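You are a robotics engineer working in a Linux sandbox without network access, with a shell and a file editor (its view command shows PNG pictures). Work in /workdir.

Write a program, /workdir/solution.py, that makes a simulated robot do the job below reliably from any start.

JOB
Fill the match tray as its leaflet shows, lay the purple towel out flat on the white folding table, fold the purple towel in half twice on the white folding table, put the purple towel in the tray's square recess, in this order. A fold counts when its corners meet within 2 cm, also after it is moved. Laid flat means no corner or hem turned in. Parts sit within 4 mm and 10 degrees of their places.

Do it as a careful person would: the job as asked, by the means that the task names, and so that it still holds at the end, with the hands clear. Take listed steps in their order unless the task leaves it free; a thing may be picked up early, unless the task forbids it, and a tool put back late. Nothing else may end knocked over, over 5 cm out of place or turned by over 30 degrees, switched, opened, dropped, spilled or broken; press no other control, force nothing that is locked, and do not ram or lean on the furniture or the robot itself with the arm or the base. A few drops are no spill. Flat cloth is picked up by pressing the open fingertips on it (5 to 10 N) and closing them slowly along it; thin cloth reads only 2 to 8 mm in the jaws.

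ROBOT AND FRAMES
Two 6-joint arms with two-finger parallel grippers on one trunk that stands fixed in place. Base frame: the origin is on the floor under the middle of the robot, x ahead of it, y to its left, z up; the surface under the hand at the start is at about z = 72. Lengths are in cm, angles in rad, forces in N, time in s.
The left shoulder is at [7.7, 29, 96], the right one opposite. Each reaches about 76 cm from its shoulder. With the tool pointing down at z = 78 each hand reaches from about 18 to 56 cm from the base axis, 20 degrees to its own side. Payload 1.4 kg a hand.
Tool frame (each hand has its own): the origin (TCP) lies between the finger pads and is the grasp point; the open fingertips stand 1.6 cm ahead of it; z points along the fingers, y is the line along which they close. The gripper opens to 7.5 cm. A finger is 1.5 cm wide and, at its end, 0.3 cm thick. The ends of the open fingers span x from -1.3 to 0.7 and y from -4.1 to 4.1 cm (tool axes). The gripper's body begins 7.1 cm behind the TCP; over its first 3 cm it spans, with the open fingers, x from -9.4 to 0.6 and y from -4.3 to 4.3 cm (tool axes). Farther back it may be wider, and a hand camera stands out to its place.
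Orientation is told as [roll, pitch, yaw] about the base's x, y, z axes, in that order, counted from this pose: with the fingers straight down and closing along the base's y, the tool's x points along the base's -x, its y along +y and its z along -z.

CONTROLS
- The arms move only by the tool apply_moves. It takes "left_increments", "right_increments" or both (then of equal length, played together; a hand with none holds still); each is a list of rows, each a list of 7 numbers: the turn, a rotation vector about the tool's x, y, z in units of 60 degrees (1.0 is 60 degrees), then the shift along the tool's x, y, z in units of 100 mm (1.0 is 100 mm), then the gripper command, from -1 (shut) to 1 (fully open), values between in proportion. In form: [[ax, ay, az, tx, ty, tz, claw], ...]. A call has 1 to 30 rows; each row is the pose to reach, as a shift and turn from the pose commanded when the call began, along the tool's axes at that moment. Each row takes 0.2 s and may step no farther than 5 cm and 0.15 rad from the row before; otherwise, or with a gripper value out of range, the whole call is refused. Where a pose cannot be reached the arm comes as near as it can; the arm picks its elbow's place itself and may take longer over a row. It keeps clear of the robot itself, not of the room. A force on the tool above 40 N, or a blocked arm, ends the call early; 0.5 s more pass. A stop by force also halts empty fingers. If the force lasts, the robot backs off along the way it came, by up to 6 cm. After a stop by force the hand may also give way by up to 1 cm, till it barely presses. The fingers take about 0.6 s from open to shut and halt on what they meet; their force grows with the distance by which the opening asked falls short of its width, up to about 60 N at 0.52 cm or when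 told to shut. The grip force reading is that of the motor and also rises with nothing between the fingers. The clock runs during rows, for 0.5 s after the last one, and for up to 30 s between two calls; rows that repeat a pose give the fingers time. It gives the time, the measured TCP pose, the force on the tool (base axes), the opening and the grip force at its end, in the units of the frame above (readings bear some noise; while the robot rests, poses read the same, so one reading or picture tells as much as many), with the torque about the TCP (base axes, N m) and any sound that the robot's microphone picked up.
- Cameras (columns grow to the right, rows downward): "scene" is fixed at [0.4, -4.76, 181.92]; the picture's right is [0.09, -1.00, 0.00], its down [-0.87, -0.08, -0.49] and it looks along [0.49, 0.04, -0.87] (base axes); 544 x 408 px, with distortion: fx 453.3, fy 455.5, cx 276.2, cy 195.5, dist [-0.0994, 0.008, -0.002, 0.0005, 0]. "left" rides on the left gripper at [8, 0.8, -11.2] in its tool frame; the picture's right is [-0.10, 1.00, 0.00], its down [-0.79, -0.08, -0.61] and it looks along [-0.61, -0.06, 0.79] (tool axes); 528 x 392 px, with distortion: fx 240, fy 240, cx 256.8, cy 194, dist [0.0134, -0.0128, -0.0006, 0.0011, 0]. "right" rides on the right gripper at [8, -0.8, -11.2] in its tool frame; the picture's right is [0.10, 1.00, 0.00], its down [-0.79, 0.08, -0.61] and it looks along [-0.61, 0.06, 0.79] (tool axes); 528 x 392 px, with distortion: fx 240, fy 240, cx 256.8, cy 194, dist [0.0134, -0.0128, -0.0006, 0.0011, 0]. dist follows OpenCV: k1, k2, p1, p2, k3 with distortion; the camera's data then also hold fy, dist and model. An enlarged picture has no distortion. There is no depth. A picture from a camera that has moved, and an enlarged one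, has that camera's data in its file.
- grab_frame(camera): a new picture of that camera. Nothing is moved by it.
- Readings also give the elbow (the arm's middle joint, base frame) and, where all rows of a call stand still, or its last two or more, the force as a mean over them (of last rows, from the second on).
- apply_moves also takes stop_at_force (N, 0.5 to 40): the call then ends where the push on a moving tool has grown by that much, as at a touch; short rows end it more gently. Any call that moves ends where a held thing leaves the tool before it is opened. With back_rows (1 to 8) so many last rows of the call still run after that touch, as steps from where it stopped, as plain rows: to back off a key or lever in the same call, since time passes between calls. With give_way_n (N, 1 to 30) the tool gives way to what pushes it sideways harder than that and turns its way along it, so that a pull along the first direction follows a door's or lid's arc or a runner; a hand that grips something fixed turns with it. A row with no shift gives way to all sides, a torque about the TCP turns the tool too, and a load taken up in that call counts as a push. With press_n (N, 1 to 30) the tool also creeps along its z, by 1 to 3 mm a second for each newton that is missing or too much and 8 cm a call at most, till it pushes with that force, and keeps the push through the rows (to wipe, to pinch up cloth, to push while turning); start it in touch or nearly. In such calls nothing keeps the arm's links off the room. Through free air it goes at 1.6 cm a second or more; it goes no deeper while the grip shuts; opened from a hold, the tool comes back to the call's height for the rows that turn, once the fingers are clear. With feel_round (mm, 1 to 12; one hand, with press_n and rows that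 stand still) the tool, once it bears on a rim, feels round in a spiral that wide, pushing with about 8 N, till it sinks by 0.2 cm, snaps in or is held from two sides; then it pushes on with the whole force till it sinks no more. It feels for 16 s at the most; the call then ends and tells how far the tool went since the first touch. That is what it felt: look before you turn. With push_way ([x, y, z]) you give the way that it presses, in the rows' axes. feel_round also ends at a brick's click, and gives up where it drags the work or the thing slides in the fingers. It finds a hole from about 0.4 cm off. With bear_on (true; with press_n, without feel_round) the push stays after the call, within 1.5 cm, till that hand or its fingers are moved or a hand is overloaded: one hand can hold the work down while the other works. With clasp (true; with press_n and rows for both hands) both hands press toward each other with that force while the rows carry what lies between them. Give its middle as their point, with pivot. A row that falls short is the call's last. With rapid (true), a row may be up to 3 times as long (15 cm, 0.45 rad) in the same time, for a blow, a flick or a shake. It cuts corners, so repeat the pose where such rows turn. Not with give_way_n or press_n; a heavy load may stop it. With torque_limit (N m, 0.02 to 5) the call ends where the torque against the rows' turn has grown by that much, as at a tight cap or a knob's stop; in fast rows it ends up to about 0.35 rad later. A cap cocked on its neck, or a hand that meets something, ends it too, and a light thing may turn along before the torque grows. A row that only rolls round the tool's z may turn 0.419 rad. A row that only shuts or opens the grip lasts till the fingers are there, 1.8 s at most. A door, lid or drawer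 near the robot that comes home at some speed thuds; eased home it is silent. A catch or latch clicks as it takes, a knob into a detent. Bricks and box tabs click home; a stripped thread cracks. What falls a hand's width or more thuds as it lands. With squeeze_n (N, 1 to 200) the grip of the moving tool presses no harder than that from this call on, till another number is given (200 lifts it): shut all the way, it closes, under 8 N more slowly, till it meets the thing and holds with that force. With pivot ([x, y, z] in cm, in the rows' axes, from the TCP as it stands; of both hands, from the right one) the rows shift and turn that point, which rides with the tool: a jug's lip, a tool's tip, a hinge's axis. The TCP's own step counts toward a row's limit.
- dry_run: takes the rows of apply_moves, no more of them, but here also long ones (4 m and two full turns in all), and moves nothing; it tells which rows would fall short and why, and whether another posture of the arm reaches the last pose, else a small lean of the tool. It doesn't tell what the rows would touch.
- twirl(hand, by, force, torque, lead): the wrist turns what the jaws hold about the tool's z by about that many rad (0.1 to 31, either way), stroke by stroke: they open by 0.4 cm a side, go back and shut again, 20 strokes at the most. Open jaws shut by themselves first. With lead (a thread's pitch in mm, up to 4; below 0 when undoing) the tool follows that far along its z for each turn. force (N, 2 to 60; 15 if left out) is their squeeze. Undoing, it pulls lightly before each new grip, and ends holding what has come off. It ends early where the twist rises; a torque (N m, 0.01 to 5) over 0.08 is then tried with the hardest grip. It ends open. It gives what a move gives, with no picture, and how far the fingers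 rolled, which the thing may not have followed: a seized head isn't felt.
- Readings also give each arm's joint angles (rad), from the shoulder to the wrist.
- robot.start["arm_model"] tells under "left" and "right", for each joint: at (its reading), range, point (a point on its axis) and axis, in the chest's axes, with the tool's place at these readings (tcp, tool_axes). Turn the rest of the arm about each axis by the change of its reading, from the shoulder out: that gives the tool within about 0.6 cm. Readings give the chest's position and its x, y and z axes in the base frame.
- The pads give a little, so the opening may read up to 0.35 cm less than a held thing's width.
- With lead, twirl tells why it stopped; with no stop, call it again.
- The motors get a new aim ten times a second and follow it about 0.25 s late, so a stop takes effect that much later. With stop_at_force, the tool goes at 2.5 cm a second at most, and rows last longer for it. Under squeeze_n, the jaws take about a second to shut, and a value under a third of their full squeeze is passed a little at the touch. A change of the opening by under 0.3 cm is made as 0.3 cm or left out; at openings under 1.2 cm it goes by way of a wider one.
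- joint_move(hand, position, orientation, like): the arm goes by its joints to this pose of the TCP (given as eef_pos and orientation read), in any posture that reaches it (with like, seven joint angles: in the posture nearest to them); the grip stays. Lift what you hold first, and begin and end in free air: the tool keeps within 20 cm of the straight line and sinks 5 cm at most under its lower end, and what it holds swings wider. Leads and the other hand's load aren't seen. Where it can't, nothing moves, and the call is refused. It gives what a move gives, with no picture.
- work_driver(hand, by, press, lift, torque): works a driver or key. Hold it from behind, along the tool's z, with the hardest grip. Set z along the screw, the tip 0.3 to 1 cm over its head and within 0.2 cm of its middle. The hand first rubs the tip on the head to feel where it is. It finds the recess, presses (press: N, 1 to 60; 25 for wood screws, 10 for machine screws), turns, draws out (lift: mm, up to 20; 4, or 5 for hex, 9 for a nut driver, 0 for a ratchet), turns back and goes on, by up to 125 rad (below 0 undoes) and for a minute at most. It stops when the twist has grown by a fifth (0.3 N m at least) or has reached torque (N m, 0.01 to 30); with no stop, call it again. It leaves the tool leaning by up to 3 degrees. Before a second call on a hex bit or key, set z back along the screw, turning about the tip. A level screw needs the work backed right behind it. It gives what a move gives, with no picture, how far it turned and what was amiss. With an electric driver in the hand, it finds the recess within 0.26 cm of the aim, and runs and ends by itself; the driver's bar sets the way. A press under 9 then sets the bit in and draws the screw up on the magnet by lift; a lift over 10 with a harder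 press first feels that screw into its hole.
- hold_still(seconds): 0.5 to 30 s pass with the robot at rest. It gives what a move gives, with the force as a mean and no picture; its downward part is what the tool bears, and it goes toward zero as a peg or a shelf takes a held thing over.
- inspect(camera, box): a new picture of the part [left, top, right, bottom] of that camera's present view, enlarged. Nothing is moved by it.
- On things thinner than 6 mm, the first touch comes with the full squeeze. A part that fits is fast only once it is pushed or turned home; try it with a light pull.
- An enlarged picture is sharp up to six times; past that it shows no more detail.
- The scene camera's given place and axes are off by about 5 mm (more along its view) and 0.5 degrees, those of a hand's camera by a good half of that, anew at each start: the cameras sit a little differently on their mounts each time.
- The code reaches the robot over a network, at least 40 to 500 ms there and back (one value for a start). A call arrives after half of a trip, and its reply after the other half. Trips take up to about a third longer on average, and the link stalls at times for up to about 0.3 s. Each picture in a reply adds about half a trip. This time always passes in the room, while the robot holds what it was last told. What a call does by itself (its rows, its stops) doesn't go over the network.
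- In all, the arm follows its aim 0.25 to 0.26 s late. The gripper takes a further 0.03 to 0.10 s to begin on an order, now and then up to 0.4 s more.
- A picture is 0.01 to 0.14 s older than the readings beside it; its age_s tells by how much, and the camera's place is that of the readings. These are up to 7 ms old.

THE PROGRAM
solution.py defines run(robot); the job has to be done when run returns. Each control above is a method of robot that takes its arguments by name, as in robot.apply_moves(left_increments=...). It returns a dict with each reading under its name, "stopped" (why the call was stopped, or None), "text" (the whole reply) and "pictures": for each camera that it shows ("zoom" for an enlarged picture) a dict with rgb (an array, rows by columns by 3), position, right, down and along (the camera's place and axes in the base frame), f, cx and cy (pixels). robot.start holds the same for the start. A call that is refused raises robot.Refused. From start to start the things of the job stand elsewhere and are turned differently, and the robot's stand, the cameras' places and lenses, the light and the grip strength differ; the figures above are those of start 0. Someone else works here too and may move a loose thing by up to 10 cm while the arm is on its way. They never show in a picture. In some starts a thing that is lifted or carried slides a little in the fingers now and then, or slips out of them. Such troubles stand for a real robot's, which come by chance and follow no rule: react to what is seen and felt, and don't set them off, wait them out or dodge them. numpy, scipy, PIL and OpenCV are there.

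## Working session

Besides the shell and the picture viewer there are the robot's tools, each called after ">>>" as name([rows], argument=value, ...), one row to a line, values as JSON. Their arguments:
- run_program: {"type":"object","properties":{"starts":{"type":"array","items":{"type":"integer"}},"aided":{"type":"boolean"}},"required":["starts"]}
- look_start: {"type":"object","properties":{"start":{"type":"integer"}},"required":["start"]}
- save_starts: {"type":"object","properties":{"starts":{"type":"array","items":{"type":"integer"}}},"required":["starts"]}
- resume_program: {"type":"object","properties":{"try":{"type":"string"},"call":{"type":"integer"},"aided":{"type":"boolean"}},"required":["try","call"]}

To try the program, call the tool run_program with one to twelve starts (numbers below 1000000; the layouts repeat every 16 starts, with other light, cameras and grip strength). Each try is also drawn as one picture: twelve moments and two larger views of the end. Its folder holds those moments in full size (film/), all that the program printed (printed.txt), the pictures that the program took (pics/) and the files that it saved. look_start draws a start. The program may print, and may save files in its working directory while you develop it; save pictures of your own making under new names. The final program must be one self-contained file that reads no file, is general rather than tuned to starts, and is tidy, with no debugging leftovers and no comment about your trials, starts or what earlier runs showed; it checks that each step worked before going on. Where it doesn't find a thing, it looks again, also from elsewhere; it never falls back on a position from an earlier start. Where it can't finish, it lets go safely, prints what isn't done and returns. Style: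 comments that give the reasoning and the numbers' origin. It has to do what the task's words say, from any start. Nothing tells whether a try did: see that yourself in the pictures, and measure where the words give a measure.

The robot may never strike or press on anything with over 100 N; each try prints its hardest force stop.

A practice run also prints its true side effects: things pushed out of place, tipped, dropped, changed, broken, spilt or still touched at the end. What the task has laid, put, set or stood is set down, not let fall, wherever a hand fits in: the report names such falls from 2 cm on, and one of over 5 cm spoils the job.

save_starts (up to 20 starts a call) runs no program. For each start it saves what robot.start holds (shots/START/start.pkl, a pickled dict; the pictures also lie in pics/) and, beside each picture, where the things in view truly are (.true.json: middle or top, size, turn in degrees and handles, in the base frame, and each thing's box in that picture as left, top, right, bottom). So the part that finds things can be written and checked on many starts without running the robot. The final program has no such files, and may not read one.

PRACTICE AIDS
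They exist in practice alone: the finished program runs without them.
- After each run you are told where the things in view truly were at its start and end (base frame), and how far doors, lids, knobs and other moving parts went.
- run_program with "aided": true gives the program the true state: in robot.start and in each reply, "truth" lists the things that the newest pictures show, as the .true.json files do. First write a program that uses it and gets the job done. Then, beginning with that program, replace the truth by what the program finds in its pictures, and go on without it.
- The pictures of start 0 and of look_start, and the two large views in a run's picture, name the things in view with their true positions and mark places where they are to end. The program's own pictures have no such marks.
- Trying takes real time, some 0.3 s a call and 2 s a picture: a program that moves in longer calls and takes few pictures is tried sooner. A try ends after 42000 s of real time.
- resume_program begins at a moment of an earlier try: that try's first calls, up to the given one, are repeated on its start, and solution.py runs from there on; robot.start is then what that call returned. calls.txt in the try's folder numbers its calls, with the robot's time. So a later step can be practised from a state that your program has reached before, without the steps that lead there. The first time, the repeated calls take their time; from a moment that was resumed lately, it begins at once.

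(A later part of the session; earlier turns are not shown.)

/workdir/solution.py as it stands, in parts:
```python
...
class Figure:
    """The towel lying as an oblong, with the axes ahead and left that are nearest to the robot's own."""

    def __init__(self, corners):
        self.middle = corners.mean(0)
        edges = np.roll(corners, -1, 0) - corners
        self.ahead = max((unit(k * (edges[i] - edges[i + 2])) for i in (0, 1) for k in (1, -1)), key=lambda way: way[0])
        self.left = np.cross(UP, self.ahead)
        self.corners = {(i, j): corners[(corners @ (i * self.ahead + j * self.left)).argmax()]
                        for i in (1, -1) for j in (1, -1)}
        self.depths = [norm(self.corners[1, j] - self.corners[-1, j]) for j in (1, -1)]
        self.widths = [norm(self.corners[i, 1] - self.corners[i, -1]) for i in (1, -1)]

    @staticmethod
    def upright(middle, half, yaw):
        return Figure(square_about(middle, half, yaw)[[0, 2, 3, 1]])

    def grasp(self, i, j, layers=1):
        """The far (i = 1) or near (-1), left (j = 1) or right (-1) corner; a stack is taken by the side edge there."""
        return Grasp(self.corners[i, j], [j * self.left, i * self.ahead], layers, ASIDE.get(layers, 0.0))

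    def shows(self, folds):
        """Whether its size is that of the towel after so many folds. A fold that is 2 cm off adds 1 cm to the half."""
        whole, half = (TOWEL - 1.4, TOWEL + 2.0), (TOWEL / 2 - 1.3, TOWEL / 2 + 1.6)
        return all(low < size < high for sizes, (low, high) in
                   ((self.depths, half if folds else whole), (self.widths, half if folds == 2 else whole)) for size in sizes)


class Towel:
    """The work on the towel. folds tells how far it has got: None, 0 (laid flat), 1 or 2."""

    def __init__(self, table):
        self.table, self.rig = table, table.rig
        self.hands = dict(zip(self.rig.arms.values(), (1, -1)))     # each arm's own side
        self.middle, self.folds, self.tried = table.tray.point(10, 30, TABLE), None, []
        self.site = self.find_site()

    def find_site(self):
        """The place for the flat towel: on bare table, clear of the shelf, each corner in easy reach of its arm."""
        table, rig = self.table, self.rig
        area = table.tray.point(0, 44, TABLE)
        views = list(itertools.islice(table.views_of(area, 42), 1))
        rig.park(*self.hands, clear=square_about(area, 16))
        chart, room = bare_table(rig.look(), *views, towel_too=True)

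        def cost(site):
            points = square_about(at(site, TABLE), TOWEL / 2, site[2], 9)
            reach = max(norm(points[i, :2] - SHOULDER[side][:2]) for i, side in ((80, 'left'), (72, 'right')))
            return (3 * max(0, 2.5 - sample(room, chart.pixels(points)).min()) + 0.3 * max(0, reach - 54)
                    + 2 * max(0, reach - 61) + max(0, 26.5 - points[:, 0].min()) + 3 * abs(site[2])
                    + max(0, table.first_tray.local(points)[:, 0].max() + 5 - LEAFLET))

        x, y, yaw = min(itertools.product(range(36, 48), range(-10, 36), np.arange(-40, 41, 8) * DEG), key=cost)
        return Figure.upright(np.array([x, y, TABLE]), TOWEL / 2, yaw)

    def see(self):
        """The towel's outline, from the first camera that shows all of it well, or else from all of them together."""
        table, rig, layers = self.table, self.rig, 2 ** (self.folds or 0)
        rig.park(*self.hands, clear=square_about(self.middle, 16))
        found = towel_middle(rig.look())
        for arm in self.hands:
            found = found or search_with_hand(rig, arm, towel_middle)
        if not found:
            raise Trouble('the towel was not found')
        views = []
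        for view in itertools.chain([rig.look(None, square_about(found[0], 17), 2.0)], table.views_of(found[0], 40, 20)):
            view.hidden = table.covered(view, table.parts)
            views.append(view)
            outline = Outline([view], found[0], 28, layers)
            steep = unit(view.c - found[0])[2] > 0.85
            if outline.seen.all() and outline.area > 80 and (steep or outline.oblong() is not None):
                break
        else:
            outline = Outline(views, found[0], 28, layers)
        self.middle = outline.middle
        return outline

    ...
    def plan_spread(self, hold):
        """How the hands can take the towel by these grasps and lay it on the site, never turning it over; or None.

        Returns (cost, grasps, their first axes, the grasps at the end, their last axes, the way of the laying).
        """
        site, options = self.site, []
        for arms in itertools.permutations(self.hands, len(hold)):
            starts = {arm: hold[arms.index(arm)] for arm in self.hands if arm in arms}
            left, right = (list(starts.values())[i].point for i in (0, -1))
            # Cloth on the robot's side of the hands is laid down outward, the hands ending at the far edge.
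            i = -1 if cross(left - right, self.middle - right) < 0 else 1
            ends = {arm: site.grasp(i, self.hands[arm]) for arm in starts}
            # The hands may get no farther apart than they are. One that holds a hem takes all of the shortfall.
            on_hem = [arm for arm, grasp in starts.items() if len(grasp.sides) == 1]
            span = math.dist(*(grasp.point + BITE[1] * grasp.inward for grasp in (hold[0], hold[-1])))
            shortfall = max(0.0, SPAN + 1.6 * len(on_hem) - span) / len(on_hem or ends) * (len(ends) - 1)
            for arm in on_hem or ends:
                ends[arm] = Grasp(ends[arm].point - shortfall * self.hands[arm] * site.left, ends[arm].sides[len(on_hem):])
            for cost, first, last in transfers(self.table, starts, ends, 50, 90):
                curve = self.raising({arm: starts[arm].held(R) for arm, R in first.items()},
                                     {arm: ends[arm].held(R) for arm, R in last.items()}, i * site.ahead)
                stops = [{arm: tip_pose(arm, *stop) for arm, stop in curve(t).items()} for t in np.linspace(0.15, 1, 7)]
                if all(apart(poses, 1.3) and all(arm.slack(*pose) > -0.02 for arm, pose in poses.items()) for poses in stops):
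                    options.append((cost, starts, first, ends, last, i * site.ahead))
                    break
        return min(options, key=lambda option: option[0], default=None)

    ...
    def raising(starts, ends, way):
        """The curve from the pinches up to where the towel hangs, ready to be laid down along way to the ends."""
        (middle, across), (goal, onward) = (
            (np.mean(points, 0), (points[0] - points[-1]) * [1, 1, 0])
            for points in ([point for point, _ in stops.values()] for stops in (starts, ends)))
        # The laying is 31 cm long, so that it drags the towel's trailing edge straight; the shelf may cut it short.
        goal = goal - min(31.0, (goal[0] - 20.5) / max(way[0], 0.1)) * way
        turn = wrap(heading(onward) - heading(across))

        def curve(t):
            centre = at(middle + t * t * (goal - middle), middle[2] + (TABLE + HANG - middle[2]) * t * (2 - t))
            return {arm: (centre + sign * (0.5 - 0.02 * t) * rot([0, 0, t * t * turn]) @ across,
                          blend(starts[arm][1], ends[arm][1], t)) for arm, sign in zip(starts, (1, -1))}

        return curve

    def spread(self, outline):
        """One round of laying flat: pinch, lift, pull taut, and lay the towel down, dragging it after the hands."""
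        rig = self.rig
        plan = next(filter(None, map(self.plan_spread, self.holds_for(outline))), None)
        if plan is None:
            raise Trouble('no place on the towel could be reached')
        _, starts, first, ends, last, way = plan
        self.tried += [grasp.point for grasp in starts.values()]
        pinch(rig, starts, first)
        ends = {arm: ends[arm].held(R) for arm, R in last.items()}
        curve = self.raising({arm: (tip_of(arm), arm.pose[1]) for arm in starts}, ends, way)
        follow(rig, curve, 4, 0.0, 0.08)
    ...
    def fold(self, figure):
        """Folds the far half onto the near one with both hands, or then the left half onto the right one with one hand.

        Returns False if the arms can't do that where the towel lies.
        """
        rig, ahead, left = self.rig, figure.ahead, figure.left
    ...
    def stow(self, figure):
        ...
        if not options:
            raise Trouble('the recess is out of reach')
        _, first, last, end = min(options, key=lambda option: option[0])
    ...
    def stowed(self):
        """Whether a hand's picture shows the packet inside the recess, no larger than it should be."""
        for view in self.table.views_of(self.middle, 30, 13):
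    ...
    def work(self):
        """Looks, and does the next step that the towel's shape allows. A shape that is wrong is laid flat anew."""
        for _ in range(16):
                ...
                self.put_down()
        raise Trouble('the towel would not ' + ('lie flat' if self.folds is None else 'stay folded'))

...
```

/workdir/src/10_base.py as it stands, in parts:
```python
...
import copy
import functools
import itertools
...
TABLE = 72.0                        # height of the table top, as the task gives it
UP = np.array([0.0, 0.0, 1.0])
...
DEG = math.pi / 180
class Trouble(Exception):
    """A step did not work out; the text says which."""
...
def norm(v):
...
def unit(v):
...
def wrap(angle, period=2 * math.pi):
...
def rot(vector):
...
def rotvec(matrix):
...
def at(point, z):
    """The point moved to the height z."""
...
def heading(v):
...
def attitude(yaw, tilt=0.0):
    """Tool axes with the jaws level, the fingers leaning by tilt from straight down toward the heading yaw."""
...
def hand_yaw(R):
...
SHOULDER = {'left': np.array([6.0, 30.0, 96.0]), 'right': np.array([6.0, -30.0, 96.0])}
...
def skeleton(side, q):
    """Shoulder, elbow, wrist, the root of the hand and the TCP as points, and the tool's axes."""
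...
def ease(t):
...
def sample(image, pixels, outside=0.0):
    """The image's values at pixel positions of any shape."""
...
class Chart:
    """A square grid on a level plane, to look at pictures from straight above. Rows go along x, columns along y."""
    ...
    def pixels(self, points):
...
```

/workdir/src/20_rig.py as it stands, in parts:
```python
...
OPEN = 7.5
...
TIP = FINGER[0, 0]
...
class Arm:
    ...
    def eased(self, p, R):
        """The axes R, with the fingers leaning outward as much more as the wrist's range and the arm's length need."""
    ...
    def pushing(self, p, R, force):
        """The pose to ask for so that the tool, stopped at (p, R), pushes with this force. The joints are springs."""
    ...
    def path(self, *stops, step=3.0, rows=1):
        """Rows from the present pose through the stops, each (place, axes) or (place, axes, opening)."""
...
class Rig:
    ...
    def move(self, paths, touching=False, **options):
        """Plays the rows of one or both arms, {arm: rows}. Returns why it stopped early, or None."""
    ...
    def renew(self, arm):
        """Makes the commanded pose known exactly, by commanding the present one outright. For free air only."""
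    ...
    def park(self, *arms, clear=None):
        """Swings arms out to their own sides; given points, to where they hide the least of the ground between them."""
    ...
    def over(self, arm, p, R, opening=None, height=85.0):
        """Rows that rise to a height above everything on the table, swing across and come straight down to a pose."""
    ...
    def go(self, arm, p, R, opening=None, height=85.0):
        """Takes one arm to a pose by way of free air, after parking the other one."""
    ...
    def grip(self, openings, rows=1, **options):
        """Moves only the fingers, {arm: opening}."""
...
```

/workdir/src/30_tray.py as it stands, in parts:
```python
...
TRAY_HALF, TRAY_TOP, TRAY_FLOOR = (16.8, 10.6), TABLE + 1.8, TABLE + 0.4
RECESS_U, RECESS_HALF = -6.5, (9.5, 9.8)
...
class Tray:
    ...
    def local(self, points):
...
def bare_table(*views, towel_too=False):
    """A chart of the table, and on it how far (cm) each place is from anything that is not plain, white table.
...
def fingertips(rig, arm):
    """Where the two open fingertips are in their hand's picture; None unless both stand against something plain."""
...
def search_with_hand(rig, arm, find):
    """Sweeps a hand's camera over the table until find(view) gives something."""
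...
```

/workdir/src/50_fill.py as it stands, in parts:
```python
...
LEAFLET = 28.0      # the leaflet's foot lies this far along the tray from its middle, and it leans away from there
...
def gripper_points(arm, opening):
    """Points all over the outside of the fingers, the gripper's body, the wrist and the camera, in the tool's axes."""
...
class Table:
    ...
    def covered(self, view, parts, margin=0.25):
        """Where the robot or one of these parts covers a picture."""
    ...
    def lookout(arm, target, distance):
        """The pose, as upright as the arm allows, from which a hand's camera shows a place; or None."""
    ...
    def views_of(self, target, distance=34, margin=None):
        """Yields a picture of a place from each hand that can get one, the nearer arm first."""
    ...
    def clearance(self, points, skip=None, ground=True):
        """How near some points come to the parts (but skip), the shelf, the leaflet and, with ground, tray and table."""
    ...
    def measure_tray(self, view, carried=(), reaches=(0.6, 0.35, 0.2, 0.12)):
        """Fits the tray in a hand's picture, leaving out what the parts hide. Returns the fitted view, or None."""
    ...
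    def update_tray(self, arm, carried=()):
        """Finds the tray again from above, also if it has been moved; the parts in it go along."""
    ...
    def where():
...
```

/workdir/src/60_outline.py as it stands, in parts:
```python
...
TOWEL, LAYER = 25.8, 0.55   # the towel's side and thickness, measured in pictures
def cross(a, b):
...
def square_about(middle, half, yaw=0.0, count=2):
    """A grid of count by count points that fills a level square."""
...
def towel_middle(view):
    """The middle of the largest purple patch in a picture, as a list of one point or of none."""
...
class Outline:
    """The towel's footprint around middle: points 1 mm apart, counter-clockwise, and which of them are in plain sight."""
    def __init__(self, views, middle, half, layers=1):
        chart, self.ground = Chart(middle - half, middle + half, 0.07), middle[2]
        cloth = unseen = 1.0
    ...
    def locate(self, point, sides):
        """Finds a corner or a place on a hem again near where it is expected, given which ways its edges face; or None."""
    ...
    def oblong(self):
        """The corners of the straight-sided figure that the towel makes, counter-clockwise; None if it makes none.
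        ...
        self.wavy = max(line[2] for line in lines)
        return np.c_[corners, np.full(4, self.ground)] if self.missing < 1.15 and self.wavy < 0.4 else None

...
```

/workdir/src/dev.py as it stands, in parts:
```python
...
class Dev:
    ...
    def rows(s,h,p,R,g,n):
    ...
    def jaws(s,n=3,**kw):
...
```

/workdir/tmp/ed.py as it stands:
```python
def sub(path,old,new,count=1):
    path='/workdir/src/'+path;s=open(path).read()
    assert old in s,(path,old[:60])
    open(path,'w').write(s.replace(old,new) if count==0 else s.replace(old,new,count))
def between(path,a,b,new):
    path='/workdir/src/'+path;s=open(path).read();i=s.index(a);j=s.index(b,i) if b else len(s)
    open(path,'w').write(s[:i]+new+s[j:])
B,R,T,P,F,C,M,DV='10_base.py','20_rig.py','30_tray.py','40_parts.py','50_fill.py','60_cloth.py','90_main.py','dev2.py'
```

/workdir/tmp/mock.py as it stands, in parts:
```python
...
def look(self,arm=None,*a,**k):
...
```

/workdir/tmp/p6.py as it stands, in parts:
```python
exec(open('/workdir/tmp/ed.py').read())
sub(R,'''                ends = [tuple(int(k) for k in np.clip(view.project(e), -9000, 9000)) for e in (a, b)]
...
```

```bash
cd /workdir && cp -r src tmp/src_ctx8 && cat > src/70_cloth.py <<'EOF'


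# ----------------------------------------------------------------------------------------------- handling cloth

# By the number of layers: how far inside the rim the inner finger presses, and how much higher than on one layer it
# stands there. Bent up into the jaws, each layer falls 0.5 to 0.9 cm short of the one above, so a stack needs more bite.
BITE, RISE = {1: 2.7, 2: 3.5, 4: 4.3}, {1: 0.0, 2: 0.45, 4: 1.3}
BESIDE = 0.6        # the outer finger comes down this far outside the rim
SQUASHED = 0.3      # what one layer reads in the shut jaws, and under a pressing fingertip
PRESS = 6.5         # N; the task asks for 5 to 10
HOVER = 6.0         # from this height a hand's camera sees 2.5 cm past the place where the fingers will come down


class Mishap(Exception):
    """The cloth was not caught or has slipped, or an arm was stopped on its way."""


def pad(R):
    """The point, in the tool's axes, where the shut fingertips meet the table."""
    return np.array([0.1 + 0.55 * np.clip(-R[2, 0] / 0.15, -1, 1), 0.0, TIP])


def tip_pose(arm, point, R):
    R = arm.eased(point - R @ pad(R), R)
    return point - R @ pad(R), R


def tip_of(arm):
    p, R, _ = arm.pose
    return p + R @ pad(R)


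class Grasp:
    """A place where the jaws straddle the cloth's rim: a corner or a spot on a hem, with the ways that the edges face.

    With aside, the fingers take the first of a corner's edges that far from the corner.
    """

    def __init__(self, point, sides, layers=1, aside=0.0):
        self.point, self.sides, self.layers, self.aside = point, sides, layers, aside
        self.inward = -unit(sides[0] if aside else sum(sides))
        self.yaw = heading(self.inward) + math.pi / 2       # of a hand that closes straight across the rim
        self.wide, self.shut = BITE[layers] + BESIDE, layers * SQUASHED

    def shifted(self, step):
        return Grasp(self.point + step, self.sides, self.layers, self.aside)

    def finger(self, R, opening):
        """The inner fingertip, which is the one on the cloth, in the tool's axes."""
        return pad(R) + [0, math.copysign(opening / 2, R[:, 1] @ self.inward), 0]

    def pose(self, R, opening, lift=0.0):
        """The tool's pose with the inner fingertip on the cloth, given the hand's axes with level jaws.

        On a stack the hand rolls, so that the outer fingertip still reaches the table and gets under the last layer.
        """
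        way, rise = math.copysign(1, R[:, 1] @ self.inward) * R[:, 1], RISE[self.layers]
        rolled = rot(math.asin(rise / max(opening, rise + 1.3)) * np.cross(way, UP)) @ R
        # Jaws that are askew to a corner's diagonal still have to cross it inside the cloth.
        shift = (-self.aside * self.sides[1] if self.aside
                 else 1.7 * (len(self.sides) - 1) * (self.inward - (self.inward @ way) * way))
        inner = self.point + shift + BITE[self.layers] * way + (rise + SQUASHED + lift) * UP
        return inner - rolled @ self.finger(R, opening), rolled

    def held(self, R):
        """The shut fingertips' place and the tool's axes."""
        p, rolled = self.pose(R, self.shut)
        return p + rolled @ pad(rolled), rolled

    def stances(self, table, arm, freedom):
        """How an arm can pinch here, within freedom (degrees) of closing straight across: (cost, turn, axes)."""
        body = gripper_points(arm, self.wide)
        upper = np.tile(body[:, 2] < -1.2, 3)
        for turn, tilt in itertools.product(range(0, 360, 10), (-15, -7, 2, 10, 18, 25, 31, 37, 43)):
            askew, R = abs(wrap(turn, 180)), attitude(self.yaw + turn * DEG, tilt * DEG)
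            if askew > freedom or arm.slack(*self.pose(R, self.wide)) < 0.05:
                continue
            poses = [self.pose(R, self.wide), self.pose(R, self.shut), self.pose(R, self.wide, HOVER)]
            slack, points = min(arm.slack(*pose) for pose in poses), np.concatenate([p + body @ axes.T for p, axes in poses])
            room = min(table.clearance(points, None, False), table.clearance(points[upper]) + 0.5)
            if slack > 0.05 and room > 0.6:
                yield askew / 40 + abs(tilt - 10) / 25 + 2 * max(0, 0.25 - slack) + max(0, 1.2 - room), turn, R

    def found_by(self, rig, arm):
        """The same grasp, measured again by a hand that is over it; None if that hand doesn't see the rim there."""
        outline = Outline([rig.look(arm, [self.point], 6.0)], self.point, 7.0, self.layers)
        point = outline.locate(self.point, self.sides)
        if point is None:
            # A corner that is not square, or half hidden by the heap, still shows as the rim's outermost point.
            offsets = outline.points[outline.seen] - self.point[:2]
            near = offsets[np.linalg.norm(offsets, axis=1) < 1.5]
            if not len(near):
                return None
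            point = self.point + at(near[(near @ self.inward[:2] + 0.5 * np.linalg.norm(near, axis=1)).argmin()], 0)
        return self.shifted(point - self.point)


def apart(poses, margin=3.0):
    """Whether two arms in these poses, {arm: (place, axes)}, keep clear; the robot's own guard sets in at up to 3 cm."""
    if len(poses) < 2 or math.dist(*(pose[0] for pose in poses.values())) > 45:
        return True
    clouds = []
    for arm, (p, R, *_) in poses.items():
        joints = arm.skeleton(arm.joints(p, R)[0])[0]
        clouds.append(np.r_[np.linspace(joints[1], joints[2], 6), joints[3:4], p + gripper_points(arm, 3.0) @ R.T])
    radii = np.where(np.arange(len(clouds[0])) < 7, 5.0, 0.0)     # the forearm and the wrist are 10 cm thick
    return (cdist(*clouds) - radii - radii[:, None]).min() > margin


def passable(table, curve):
    """Whether the arms can take the fingertips along curve(t) -> {arm: (point, axes)}."""
    for t in np.linspace(1, 0.1, 10):
        poses = {arm: tip_pose(arm, *stop) for arm, stop in curve(t).items()}
        if not apart(poses, 2.5) or any(
                arm.slack(p, R) < -0.01 or table.clearance(p + gripper_points(arm, 0.0) @ R.T, None, False) < 0.6
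                for arm, (p, R) in poses.items()):
            return False
    return True


def cheapest(options, count):
    """The cheapest ways to pick one option, (cost, ...), for each arm, {arm: options}: (cost, {arm: the rest of it})."""
    picks = heapq.nsmallest(count, itertools.product(*options.values()), key=lambda pick: sum(one[0] for one in pick))
    return [(sum(one[0] for one in pick), {arm: one[1:] for arm, one in zip(options, pick)}) for pick in picks]


def transfer(table, starts, ends, route, freedom, leeway, mirrored=False):
    """The best way to pinch the cloth at starts and lay it down at ends, each {arm: Grasp}, or None.

    The hands turn as the cloth does, within leeway (degrees); in a fold, mirrored, it passes under the other finger.
    route makes the curve between the fingertips' poses at both ends. Returns (cost, first axes, last axes).
    """
    options = {}
    for arm, start in starts.items():
        firsts, options[arm] = list(start.stances(table, arm, freedom)), []
        lasts = list(ends[arm].stances(table, arm, freedom + leeway)) if firsts else []
        for cost, turn, R in firsts:
            twists = [abs(wrap(last[1] - (180 - turn if mirrored else turn), 360)) for last in lasts]
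            # The hand takes the shorter way round, which must not lead through the stop of its roll joint.
            onward = [(0.6 * last[0] + twist / 30, last[2]) for last, twist in zip(lasts, twists) if twist <= leeway
                      and abs(swivel(arm, ends[arm].point, last[2]) - swivel(arm, start.point, R)) < 170 * DEG]
            if onward:
                options[arm].append((cost + min(one[0] for one in onward), R, onward))
        if not options[arm]:
            return None
    firsts = ((cost, pick) for cost, pick in cheapest(options, 1200) if all(
        apart({arm: starts[arm].pose(pick[arm][0], starts[arm].shut, lift) for arm in pick}) for lift in (0, HOVER)))
    for cost, pick in itertools.islice(firsts, 0, 40, 3):
        for _, last in cheapest({arm: onward for arm, (_, onward) in pick.items()}, 25)[::4]:
            axes = [{arm: one[0] for arm, one in choice.items()} for choice in (pick, last)]
            held = [{arm: grasps[arm].held(R) for arm, R in each.items()} for grasps, each in zip((starts, ends), axes)]
            if apart({arm: tip_pose(arm, *stop) for arm, stop in held[1].items()}) and passable(table, route(*held)):
                return cost, *axes
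    return None


def swivel(arm, point, R):
    """The hand's yaw, counted on through the turret and the roll joint without ever wrapping round."""
    radial = heading(point - SHOULDER[arm.side])
    return radial + wrap(hand_yaw(R) - radial)


def blend(R0, R1, t):
    return R0 @ rot(t * rotvec(R0.T @ R1))


def follow(rig, curve, rows, start=0.0, end=1.0):
    """Takes the fingertips that hold the cloth along a curve, or a part of it."""
    stops = [curve(start + t * (end - start)) for t in ease(np.arange(1, rows + 1) / rows)]
    paths = {arm: [(*tip_pose(arm, *stop[arm]), 0.0) for stop in stops] for arm in stops[0]}
    if rig.move(paths, touching=True) or any(arm.gap < SQUASHED / 2 or norm(tip_of(arm) - point) > 3
                                             for arm, (point, _) in stops[-1].items()):
        raise Mishap


def in_step(stops, step):
    """Rows that take several arms to their stops, {arm: (place, axes, opening)}, in the same time."""
    count = max(len(arm.path(stop, step=step, rows=2)) for arm, stop in stops.items())
    return {arm: arm.path(stop, step=step, rows=count) for arm, stop in stops.items()}


def trim(rig, stops):
    """Takes out the last millimetres by which friction leaves the arms off their stops."""
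    for _ in range(2):
        if all(norm(arm.pose[0] - stop[0]) < 0.17 for arm, stop in stops.items()):
            break
        rig.move(in_step(stops, 0.4), touching=True)


def approach(rig, stops):
    """Brings the hands to their stops over the cloth: together, or else one after the other."""
    rig.park(*(arm for arm in rig.arms.values() if len(stops) == 2 or arm not in stops))
    for arm in stops:
        rig.renew(arm)
    paths = {arm: rig.over(arm, *stop) for arm, stop in stops.items()}
    longest = max(map(len, paths.values()))
    for late in None, *stops:
        waits = {arm: longest - len(rows) if late is None else longest * (arm is late) for arm, rows in paths.items()}
        timed = {arm: [arm.pose] * waits[arm] + rows for arm, rows in paths.items()}
        if all(apart({arm: rows[min(i, len(rows) - 1)] for arm, rows in timed.items()}, 2.5) for i in range(2 * longest)):
            if not rig.move(timed):
                return
            break
    raise Mishap


def pinch(rig, grasps, axes):
    """Hovers, looks, presses the open fingertips on the cloth and closes them slowly.

    The inner finger stays where it is and the outer one sweeps the rim up against it, so the towel isn't dragged.
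    Returns for each arm the step from the grasp's point, as its camera saw it, to where the inner finger came down.
    """
    def stops(opening, lift):
        return {arm: (*grasp.pose(axes[arm], max(opening, grasp.shut), lift), opening) for arm, grasp in grasps.items()}

    def pressing(arm, opening, share):
        return (*arm.pushing(*stops(opening, 0.0)[arm][:2], -share * (PRESS + 0.8 * (like.layers - 1)) * UP), opening)

    like = next(iter(grasps.values()))
    approach(rig, stops(like.wide, HOVER))
    grasps = {arm: grasp.found_by(rig, arm) for arm, grasp in grasps.items()}
    if None in grasps.values():
        raise Mishap
    rig.move(in_step(stops(like.wide, 1.3), 1.6), touching=True)
    trim(rig, stops(like.wide, 1.3))
    rig.move(in_step(stops(like.wide, 0.3), 0.4), touching=True)
    bites = {arm: at(arm.pose[0] + arm.pose[1] @ grasp.finger(axes[arm], like.wide) - grasp.point, 0.0)
             for arm, grasp in grasps.items()}
    rig.move({arm: [pressing(arm, like.wide, share) for share in (0, 0.35, 0.7, 1)] for arm in grasps}, touching=True)
    # The gripper takes steps of 3 mm or more only, and none under 1.2 cm but the last.
    last = max(1.3, like.shut + 0.4)
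    openings = [*np.linspace(like.wide, last, int((like.wide - last) / 0.33) + 1)[1:], 0.0, 0.0, 0.0]
    if rig.move({arm: [pressing(arm, opening, 1) for opening in openings] for arm in grasps}, True, squeeze_n=200):
        raise Mishap
    return bites


def release(rig, grasps, axes):
    """The pinch in reverse: one finger stays on the cloth while the other backs away, so that the rim can unroll."""
    like = next(iter(grasps.values()))
    openings = np.arange(max(1.3, like.shut + 0.5), like.wide + 0.9, 0.45)
    rig.move({arm: [(*grasp.pose(axes[arm], opening), opening) for opening in openings] for arm, grasp in grasps.items()},
             touching=True)
    rig.move(in_step({arm: (*grasp.pose(axes[arm], openings[-1], HOVER), openings[-1]) for arm, grasp in grasps.items()}, 1.5))
EOF
sed -i 's/^import functools$/import functools\nimport heapq/' src/10_base.py
cat > src/80_towel.py <<'EOF'


# ------------------------------------------------------------------------------------------ the towel's three steps

HANG = 25.5     # fingertips this high over the table hold the towel by two corners just clear of it
SPAN = 22.6     # between the fingertips when a hem is taut between its two pinched corners
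# In the second fold the inner layer takes the shorter way, and ends pi * LAYER or a little more, 2 cm, past the outer
# one. So the first fold sets its upper layer this far toward the end that stays, which shares that out between both ends.
SHEAR = 0.8
ASIDE = {2: 3.5, 4: 4.0}    # a stack is pinched this far from its loose corners, so that they can't stray


class Figure:
    """The towel lying as an oblong, with the axes ahead and left that are nearest to the robot's own."""

    def __init__(self, corners):
        self.middle = corners.mean(0)
        edges = np.roll(corners, -1, 0) - corners
        self.ahead = max((unit(k * (edges[i] - edges[i + 2])) for i in (0, 1) for k in (1, -1)), key=lambda way: way[0])
        self.left = np.cross(UP, self.ahead)
        self.corners = {(i, j): corners[(corners @ (i * self.ahead + j * self.left)).argmax()]
                        for i in (1, -1) for j in (1, -1)}
        self.depths = [norm(self.corners[1, j] - self.corners[-1, j]) for j in (1, -1)]
        self.widths = [norm(self.corners[i, 1] - self.corners[i, -1]) for i in (1, -1)]

    @staticmethod
    def upright(middle, half, yaw):
        return Figure(square_about(middle, half, yaw)[[0, 2, 3, 1]])

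    def grasp(self, i, j, layers=1):
        """The far (i = 1) or near (-1), left (j = 1) or right (-1) corner; a stack is taken by the side edge there."""
        return Grasp(self.corners[i, j], [j * self.left, i * self.ahead], layers, ASIDE.get(layers, 0.0))

    def shows(self, folds):
        """Whether its size is that of the towel after so many folds. A fold that is 2 cm off adds 1 cm to the half."""
        whole, half = (TOWEL - 1.4, TOWEL + 2.0), (TOWEL / 2 - 1.3, TOWEL / 2 + 1.6)
        return all(low < size < high for sizes, (low, high) in
                   ((self.depths, half if folds else whole), (self.widths, half if folds == 2 else whole)) for size in sizes)


class Towel:
    """The work on the towel. folds tells how far it has got: None, 0 (laid flat), 1 or 2."""

    def __init__(self, table):
        self.table, self.rig = table, table.rig
        self.hands = dict(zip(self.rig.arms.values(), (1, -1)))     # each arm's own side
        self.middle, self.folds, self.tried = table.tray.point(10, 30, TABLE), None, []
        self.site = self.find_site()

    def find_site(self):
        """The place for the flat towel: on bare table, clear of the shelf, each corner in easy reach of its arm."""
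        table, rig = self.table, self.rig
        area = table.tray.point(0, 44, TABLE)
        views = list(itertools.islice(table.views_of(area, 42), 1))
        rig.park(*self.hands, clear=square_about(area, 16))
        chart, room = bare_table(rig.look(), *views, towel_too=True)

        def cost(site):
            points = square_about(at(site, TABLE), TOWEL / 2, site[2], 9)
            reach = max(norm(points[i, :2] - SHOULDER[side][:2]) for i, side in ((80, 'left'), (72, 'right')))
            return (3 * max(0, 2.5 - sample(room, chart.pixels(points)).min()) + 0.3 * max(0, reach - 54)
                    + 2 * max(0, reach - 61) + max(0, 26.5 - points[:, 0].min()) + 3 * abs(site[2])
                    + max(0, table.first_tray.local(points)[:, 0].max() + 5 - LEAFLET))

        x, y, yaw = min(itertools.product(range(36, 48), range(-10, 36), np.arange(-40, 41, 8) * DEG), key=cost)
        return Figure.upright(np.array([x, y, TABLE]), TOWEL / 2, yaw)

    def see(self):
        """The towel's figure, if it lies as an oblong, and the holds for spreading it.

        The hands' cameras help out where the scene camera shows neither a whole oblong nor a good hold.
        """
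        table, rig, holds = self.table, self.rig, []
        rig.park(*self.hands, clear=square_about(self.middle, 16))
        found = towel_middle(rig.look())
        for arm in self.hands:
            found = found or search_with_hand(rig, arm, towel_middle)
        if not found:
            raise Trouble('the towel was not found')
        self.middle = found[0]
        for view in itertools.chain([rig.look(None, square_about(self.middle, 17), 2.0)], table.views_of(self.middle, 42, 20)):
            view.hidden = table.covered(view, table.parts)
            outline = Outline([view], self.middle, 28, 2 ** (self.folds or 0))
            corners = outline.oblong()
            holds += self.holds_for(outline)
            if corners is not None and outline.seen.all():
                return Figure(corners), holds
            if self.folds is None and outline.seen.all() and outline.area < 580 and max(holds, default=[0])[0] > 0.5:
                break
        return None, holds

    # ---- laying it flat

    def holds_for(self, outline):
        """Pairs of grasps by which the towel may open out, and single ones, as (promise, a tie-break, grasps).

        Best are two corners with a straight hem between them, then a corner and the other end of what shows of its
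        hem. Either leaves the two trailing corners free for the next round. What has been tried promises less.
        """
        tips = outline.tips()
        grasps = {i: Grasp(place, sides) for i, (_, place, sides) in tips.items()}
        count, options = len(outline.points), []
        for i, (likeness, *_) in tips.items():
            options.append((0.05 * likeness, [grasps[i]]))
            for j in tips:
                between = grasps[j].point - grasps[i].point
                if i < j and 12 < norm(between) < TOWEL + 1.5:
                    # Neighbouring corners have the cloth to one side of them; a hold across the middle leaves it doubled.
                    aside = min(1.0, abs(cross(unit(between), outline.middle - grasps[i].point)) / 4)
                    options.append((0.6 * (likeness + 0.1) * (tips[j][0] + 0.1) * aside ** 2, [grasps[i], grasps[j]]))
            for sense in 1, -1:
                run = outline.hem(i, sense)
                end = min(tips, key=lambda j: abs(sense * (j - i) % count - run))
                if run > 220 and abs(sense * (end - i) % count - run) < 25:
                    options.append((1.5 * math.sqrt((likeness + 0.05) * (tips[end][0] + 0.05)), [grasps[i], grasps[end]]))
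                if run > 100:
                    spot = (i + sense * (run - 20)) % count
                    hem = Grasp(at(outline.points[spot], TABLE), [at(outline.normals[spot], 0)])
                    options.append((likeness * run / 350, [grasps[i], hem]))
        return [(promise * 0.6 ** sum(norm(grasp.point - old) < 3.5 for grasp in hold for old in self.tried), id(hold), hold)
                for promise, hold in options]

    def plan_spread(self, hold):
        """How the hands can take the towel by these grasps and lay it on the site, never turning it over; or None.

        Returns (cost, their first axes, their last axes, the grasps, the grasps at the end, the way of the laying).
        """
        site, options = self.site, []
        for arms in itertools.permutations(self.hands, len(hold)):
            starts = {arm: hold[arms.index(arm)] for arm in self.hands if arm in arms}
            left, right = (list(starts.values())[i].point for i in (0, -1))
            # Cloth on the robot's side of the hands is laid down outward, the hands ending at the far edge.
            i = -1 if cross(left - right, self.middle - right) < 0 else 1
            ends, way = {arm: site.grasp(i, self.hands[arm]) for arm in starts}, i * site.ahead
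            # The hands may get no farther apart than they are. One that holds a hem takes all of the shortfall.
            on_hem = [arm for arm, grasp in starts.items() if len(grasp.sides) == 1]
            span = math.dist(*(grasp.point + BITE[1] * grasp.inward for grasp in (hold[0], hold[-1])))
            shortfall = max(0.0, SPAN + 1.6 * len(on_hem) - span) / len(on_hem or ends) * (len(ends) - 1)
            for arm in on_hem or ends:
                ends[arm] = Grasp(ends[arm].point - shortfall * self.hands[arm] * site.left, ends[arm].sides[len(on_hem):])
            plan = transfer(self.table, starts, ends, functools.partial(self.raising, way), 50, 90)
            if plan:
                options.append((*plan, starts, ends, way))
        return min(options, key=lambda option: option[0], default=None)

    @staticmethod
    def raising(way, starts, ends):
        """The curve from the pinches up to where the towel hangs, ready to be laid down along way to the ends."""
        (middle, across), (goal, onward) = (
            (np.mean(points, 0), (points[0] - points[-1]) * [1, 1, 0])
            for points in ([point for point, _ in stops.values()] for stops in (starts, ends)))
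        # The laying is 31 cm long, so that it drags the towel's trailing edge straight; the shelf may cut it short.
        goal = goal - min(31.0, (goal[0] - 20.5) / max(way[0], 0.1)) * way
        turn = wrap(heading(onward) - heading(across))

        def curve(t):
            centre = at(middle + t * t * (goal - middle), middle[2] + (TABLE + HANG - middle[2]) * t * (2 - t))
            return {arm: (centre + sign * (0.5 - 0.02 * t) * rot([0, 0, t * t * turn]) @ across,
                          blend(starts[arm][1], ends[arm][1], t)) for arm, sign in zip(starts, (1, -1))}

        return curve

    def spread(self, holds):
        """One round of laying flat: pinch, lift, pull taut, and lay the towel down, dragging it after the hands."""
        rig = self.rig
        plan = next(filter(None, (self.plan_spread(hold) for *_, hold in sorted(holds, reverse=True))), None)
        if plan is None:
            raise Trouble('no place on the towel could be reached')
        _, first, last, starts, ends, way = plan
        self.tried += 2 * [grasp.point for grasp in starts.values()]
        pinch(rig, starts, first)
        stops = {arm: ends[arm].held(R) for arm, R in last.items()}
        curve = self.raising(way, {arm: (tip_of(arm), arm.pose[1]) for arm in starts}, stops)
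        follow(rig, curve, 4, 0.0, 0.08)
        self.tried = []
        follow(rig, curve, 18, 0.08)
        top, goal = (np.mean([point for point, _ in each.values()], 0) for each in (curve(1.0), stops))

        def hands(centre, span):
            return {arm: (centre + self.hands[arm] * span / 2 * self.site.left, R) for arm, (_, R) in stops.items()}

        span = asked = math.dist(*(tip_of(list(ends)[i]) for i in (0, -1)))
        # The arms are springs: once the cloth is taut they lag, and 8 mm of that is a pull of 2 to 4 N.
        while len(ends) == 2 and asked - span < 0.8 and asked < TOWEL + 2:
            asked += 1.3
            follow(rig, lambda t: hands(top, span + t * (asked - span)), 3)
            span = math.dist(*map(tip_of, ends))
        # The trailing edge first brushes the table, which flips a curled corner back before it can be caught under.
        follow(rig, lambda t: hands(at(top + min(1.0, t / 0.9) * (goal - top),
                                       TABLE + np.interp(t, (0, 0.3, 0.86, 1), (HANG, HANG - 5, 1.3, 0.5))), span), 26)
        self.tried, self.middle = [tip_of(arm) for arm in ends], self.site.middle
        release(rig, {arm: end.shifted(tip_of(arm) - stops[arm][0]) for arm, end in ends.items()}, last)

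    # ---- folding it

    @staticmethod
    def arch(starts, ends):
        """The curve of a fold. It rises at 55 degrees: any steeper, it would pull the half that stays after it."""
        return lambda t: {arm: (start + t * (ends[arm][0] - start)
                                + 0.45 * norm(ends[arm][0] - start) * math.sin(math.pi * t) * UP, blend(R, ends[arm][1], t))
                          for arm, (start, R) in starts.items()}

    def fold(self, figure):
        """Folds the far half onto the near one with both hands, or then the left half onto the right one with one hand.

        The pinched spot goes to its mirror image. Returns False if the arms can't do that where the towel lies.
        """
        rig, ahead, left = self.rig, figure.ahead, figure.left
        if self.folds == 0:
            starts, targets = ({arm: figure.grasp(i, j) for arm, j in self.hands.items()} for i in (1, -1))
            # Cloth doesn't shear, so the upper layer can only be set aside by turning it about the crease's middle.
            across, aims = ahead, {arm: -SHEAR * (j * ahead + left) for arm, j in self.hands.items()}
        else:
            arm = rig.arms['left']
            starts, targets = {arm: figure.grasp(-1, 1, 2)}, {arm: figure.grasp(-1, -1, 2)}
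            across, aims = left, {arm: 0.3 * left}
        lift = (2 ** self.folds * LAYER + 0.15) * UP
        plan = transfer(self.table, starts, {arm: target.shifted(lift) for arm, target in targets.items()}, self.arch,
                        30, 30 if self.folds == 0 else 10, mirrored=True)
        if not plan:
            return False
        _, first, last = plan
        bites = pinch(rig, starts, first)
        held = {arm: (tip_of(arm), arm.pose[1]) for arm in starts}

        def ends():
            result = {}
            for arm, target in targets.items():
                p, R = target.pose(last[arm], target.shut)
                spot = target.point + bites[arm] - 2 * (bites[arm] @ across) * across + aims[arm]
                result[arm] = target.shifted(at(spot - p - R @ target.finger(last[arm], target.shut), 0.0) + lift)
            return result

        def curve():
            return self.arch(held, {arm: end.held(last[arm]) for arm, end in ends().items()})

        follow(rig, curve(), 4, 0.0, 0.1)
        follow(rig, curve(), 16, 0.1, 0.8)
        targets = {arm: target.found_by(rig, arm) or target for arm, target in targets.items()}
        follow(rig, curve(), 7, 0.8, 0.98)
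        trim(rig, {arm: (*end.pose(last[arm], end.shut), 0.0) for arm, end in ends().items()})
        release(rig, ends(), last)
        self.folds += 1
        return True

    # ---- putting it in the tray

    @staticmethod
    def crossing(inward, starts, ends):
        """The curve that lifts the packet, takes it over the balls, and lays it down dragging it straight.

        It hangs 10 cm below the fingertips. Its lower edge touches down 3 cm beyond its place, toward inward.
        """
        (arm, (origin, R0)), (goal, R1) = *starts.items(), *ends.values()
        top = at(goal + 12 * inward, TABLE + 19)

        def curve(t):
            if t < 0.5:
                return {arm: (at(origin + 4 * t * t * (top - origin), np.interp(t, (0, 0.25), (origin[2], top[2]))),
                              blend(R0, R1, 4 * t * t))}
            return {arm: (at(goal + np.interp(t, (0.62, 0.95), (12, 0)) * inward,
                             np.interp(t, (0.5, 0.62, 0.92, 1), (top[2], goal[2] + 9.5, goal[2] + 0.8, goal[2]))), R1)}

        return curve

    def stow(self, figure):
        """Clamps all four layers beside their loose corners, and lays the packet in the recess."""
        table, rig, arm = self.table, self.rig, self.rig.arms['right']
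        pose = table.lookout(arm, table.tray.point(0, 0), 34)
        if pose:
            rig.go(arm, *pose, OPEN)
            table.update_tray(arm)
        tray, start, options = table.tray, figure.grasp(-1, -1, 4), []
        # The recess leaves 3 cm all round the packet. Some of that is given up to keep the hand off the shelf.
        for shift, about in itertools.product((0.0, 1.0, 2.0), (0, math.pi)):
            turn = rot([0, 0, wrap(tray.yaw - heading(figure.ahead), math.pi / 2) + about])
            end = Grasp(tray.point(RECESS_U + shift, 0, TRAY_FLOOR) + turn @ (start.point - figure.middle),
                        [turn @ side for side in start.sides], 4, start.aside)
            plan = transfer(table, {arm: start}, {arm: end}, functools.partial(self.crossing, end.inward), 20, 10)
            if plan:
                options.append((plan[0] + 0.3 * shift + about / 3, *plan[1:], end))
        if not options:
            raise Trouble('the recess is out of reach')
        _, first, last, end = min(options, key=lambda option: option[0])
        pinch(rig, {arm: start}, first)
        curve = self.crossing(end.inward, {arm: (tip_of(arm), arm.pose[1])}, {arm: end.held(last[arm])})
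        follow(rig, curve, 5, 0.0, 0.05)
        follow(rig, curve, 22, 0.05, 0.5)
        follow(rig, curve, 24, 0.5)
        release(rig, {arm: end}, last)
        self.middle = tray.point(RECESS_U, 0, TRAY_FLOOR)

    def stowed(self):
        """Whether a hand's picture shows the packet inside the recess, no larger than it should be."""
        for view in self.table.views_of(self.middle, 30, 13):
            outline = Outline([self.table.measure_tray(view) or view], self.middle, 16, 4)
            if outline.area > 100 and outline.seen.mean() > 0.9:
                inside = self.table.tray.local(np.c_[outline.points, np.zeros(len(outline.points))])[:, :2] - (RECESS_U, 0)
                sizes = cv2.minAreaRect(outline.points.astype(np.float32))[1]
                return (abs(inside) < np.add(RECESS_HALF, 0.3)).all() and max(sizes) < TOWEL / 2 + 3
        return False

    def put_down(self):
        """After a mishap: whatever the shut jaws may still hold is laid down across the site, and let go."""
        rig, site = self.rig, self.site
        arms = [arm for arm in self.hands if arm.opening == 0]
        if not arms:
            return
        tips = {arm: tip_of(arm) for arm in arms}
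        middle = np.mean(list(tips.values()), 0)
        if middle[2] > TABLE + 7:
            side = math.copysign(1, (middle - site.middle) @ site.ahead)
            for place in at(site.middle + 5 * side * site.ahead, middle[2]), at(site.middle - 8 * side * site.ahead, TABLE + 2):
                rig.move(in_step({arm: (*tip_pose(arm, at(tips[arm] - middle + place, place[2]), arm.pose[1]), 0.0)
                                  for arm in arms}, 2.0), touching=True)
        else:
            rig.move(in_step({arm: (*tip_pose(arm, at(tips[arm], min(tips[arm][2], TABLE + 3)), arm.pose[1]), 0.0)
                              for arm in arms}, 1.0), touching=True)
        rig.grip({arm: 4.5 for arm in arms})
        rig.move(in_step({arm: (*tip_pose(arm, tip_of(arm) + HOVER * UP, arm.pose[1]), 4.5) for arm in arms}, 1.5))

    def work(self):
        """Looks, and does the next step that the towel's shape allows. A shape that is wrong is laid flat anew."""
        for _ in range(ROUNDS):
            figure, holds = self.see()
            self.folds = next((folds for folds in (self.folds or 0, 0) if figure and figure.shows(folds)), None)
            try:
                if self.folds == 2:
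                    self.stow(figure)
                    if self.stowed():
                        return
                elif self.folds is None or not self.fold(figure):
                    self.folds = None
                    self.spread(holds)
            except Mishap:
                self.put_down()
        raise Trouble('the towel would not ' + ('lie flat' if self.folds is None else 'stay folded'))


ROUNDS = 16
EOF
python3 - <<'EOF'
exec(open('/workdir/tmp/ed.py').read());O='60_outline.py'
sub(O,"chart, self.ground = Chart(middle - half, middle + half, 0.07), middle[2]","chart, self.ground, self.layers = Chart(middle - half, middle + half, 0.07), middle[2], layers")
sub(O,"        return np.c_[corners, np.full(4, self.ground)] if self.missing < 1.15 and self.wavy < 0.4 else None",
"""        # In a stack each layer has its own corners, which makes the figure less neat.
        neat = self.missing < 0.95 + 0.2 * self.layers and self.wavy < 0.33 + 0.07 * self.layers
        return np.c_[corners, np.full(4, self.ground)] if neat else None""")
EOF
sed -n 40,80p tmp/mock.py
```

```text
    for p in table.parts: p.centre,p.axes,p.seated=p.seat(tray),tray.axes,True
    M.stage='site';t0=time.time();tw=Towel(table);S=tw.site
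    out=[]
    try:
        M.stage='spread';tw.middle=S.middle;hold=[S.grasp(1,1),S.grasp(1,-1)];tw.holds_for=lambda o:[hold];tw.spread(None)
        rig.park(*tw.hands);M.stage='fold1';tw.folds=0;out.append(tw.fold(S))
        c=S.corners;mid={j:(c[1,j]+c[-1,j])/2 for j in(1,-1)};H=Figure(np.array([c[-1,-1],mid[-1],mid[1],c[-1,1]]))
        rig.park(*tw.hands);M.stage='fold2';tw.folds=1;out.append(tw.fold(H))
        Q=Figure(np.array([c[-1,-1],mid[-1],S.middle,(c[-1,-1]+c[-1,1])/2]));rig.park(*tw.hands);M.stage='stow';tw.stow(Q)
    except Trouble as e: out.append(e)
    print(s,'tray',tray.centre[:2],round(tray.yaw/DEG),'site',S.middle[:2],round(heading(S.ahead)/DEG),out,' '.join(M.info),'%.0fs'%(time.time()-t0))
    print('      ',{k:np.round(w,2).tolist() for k,w in M.worst.items()})
```

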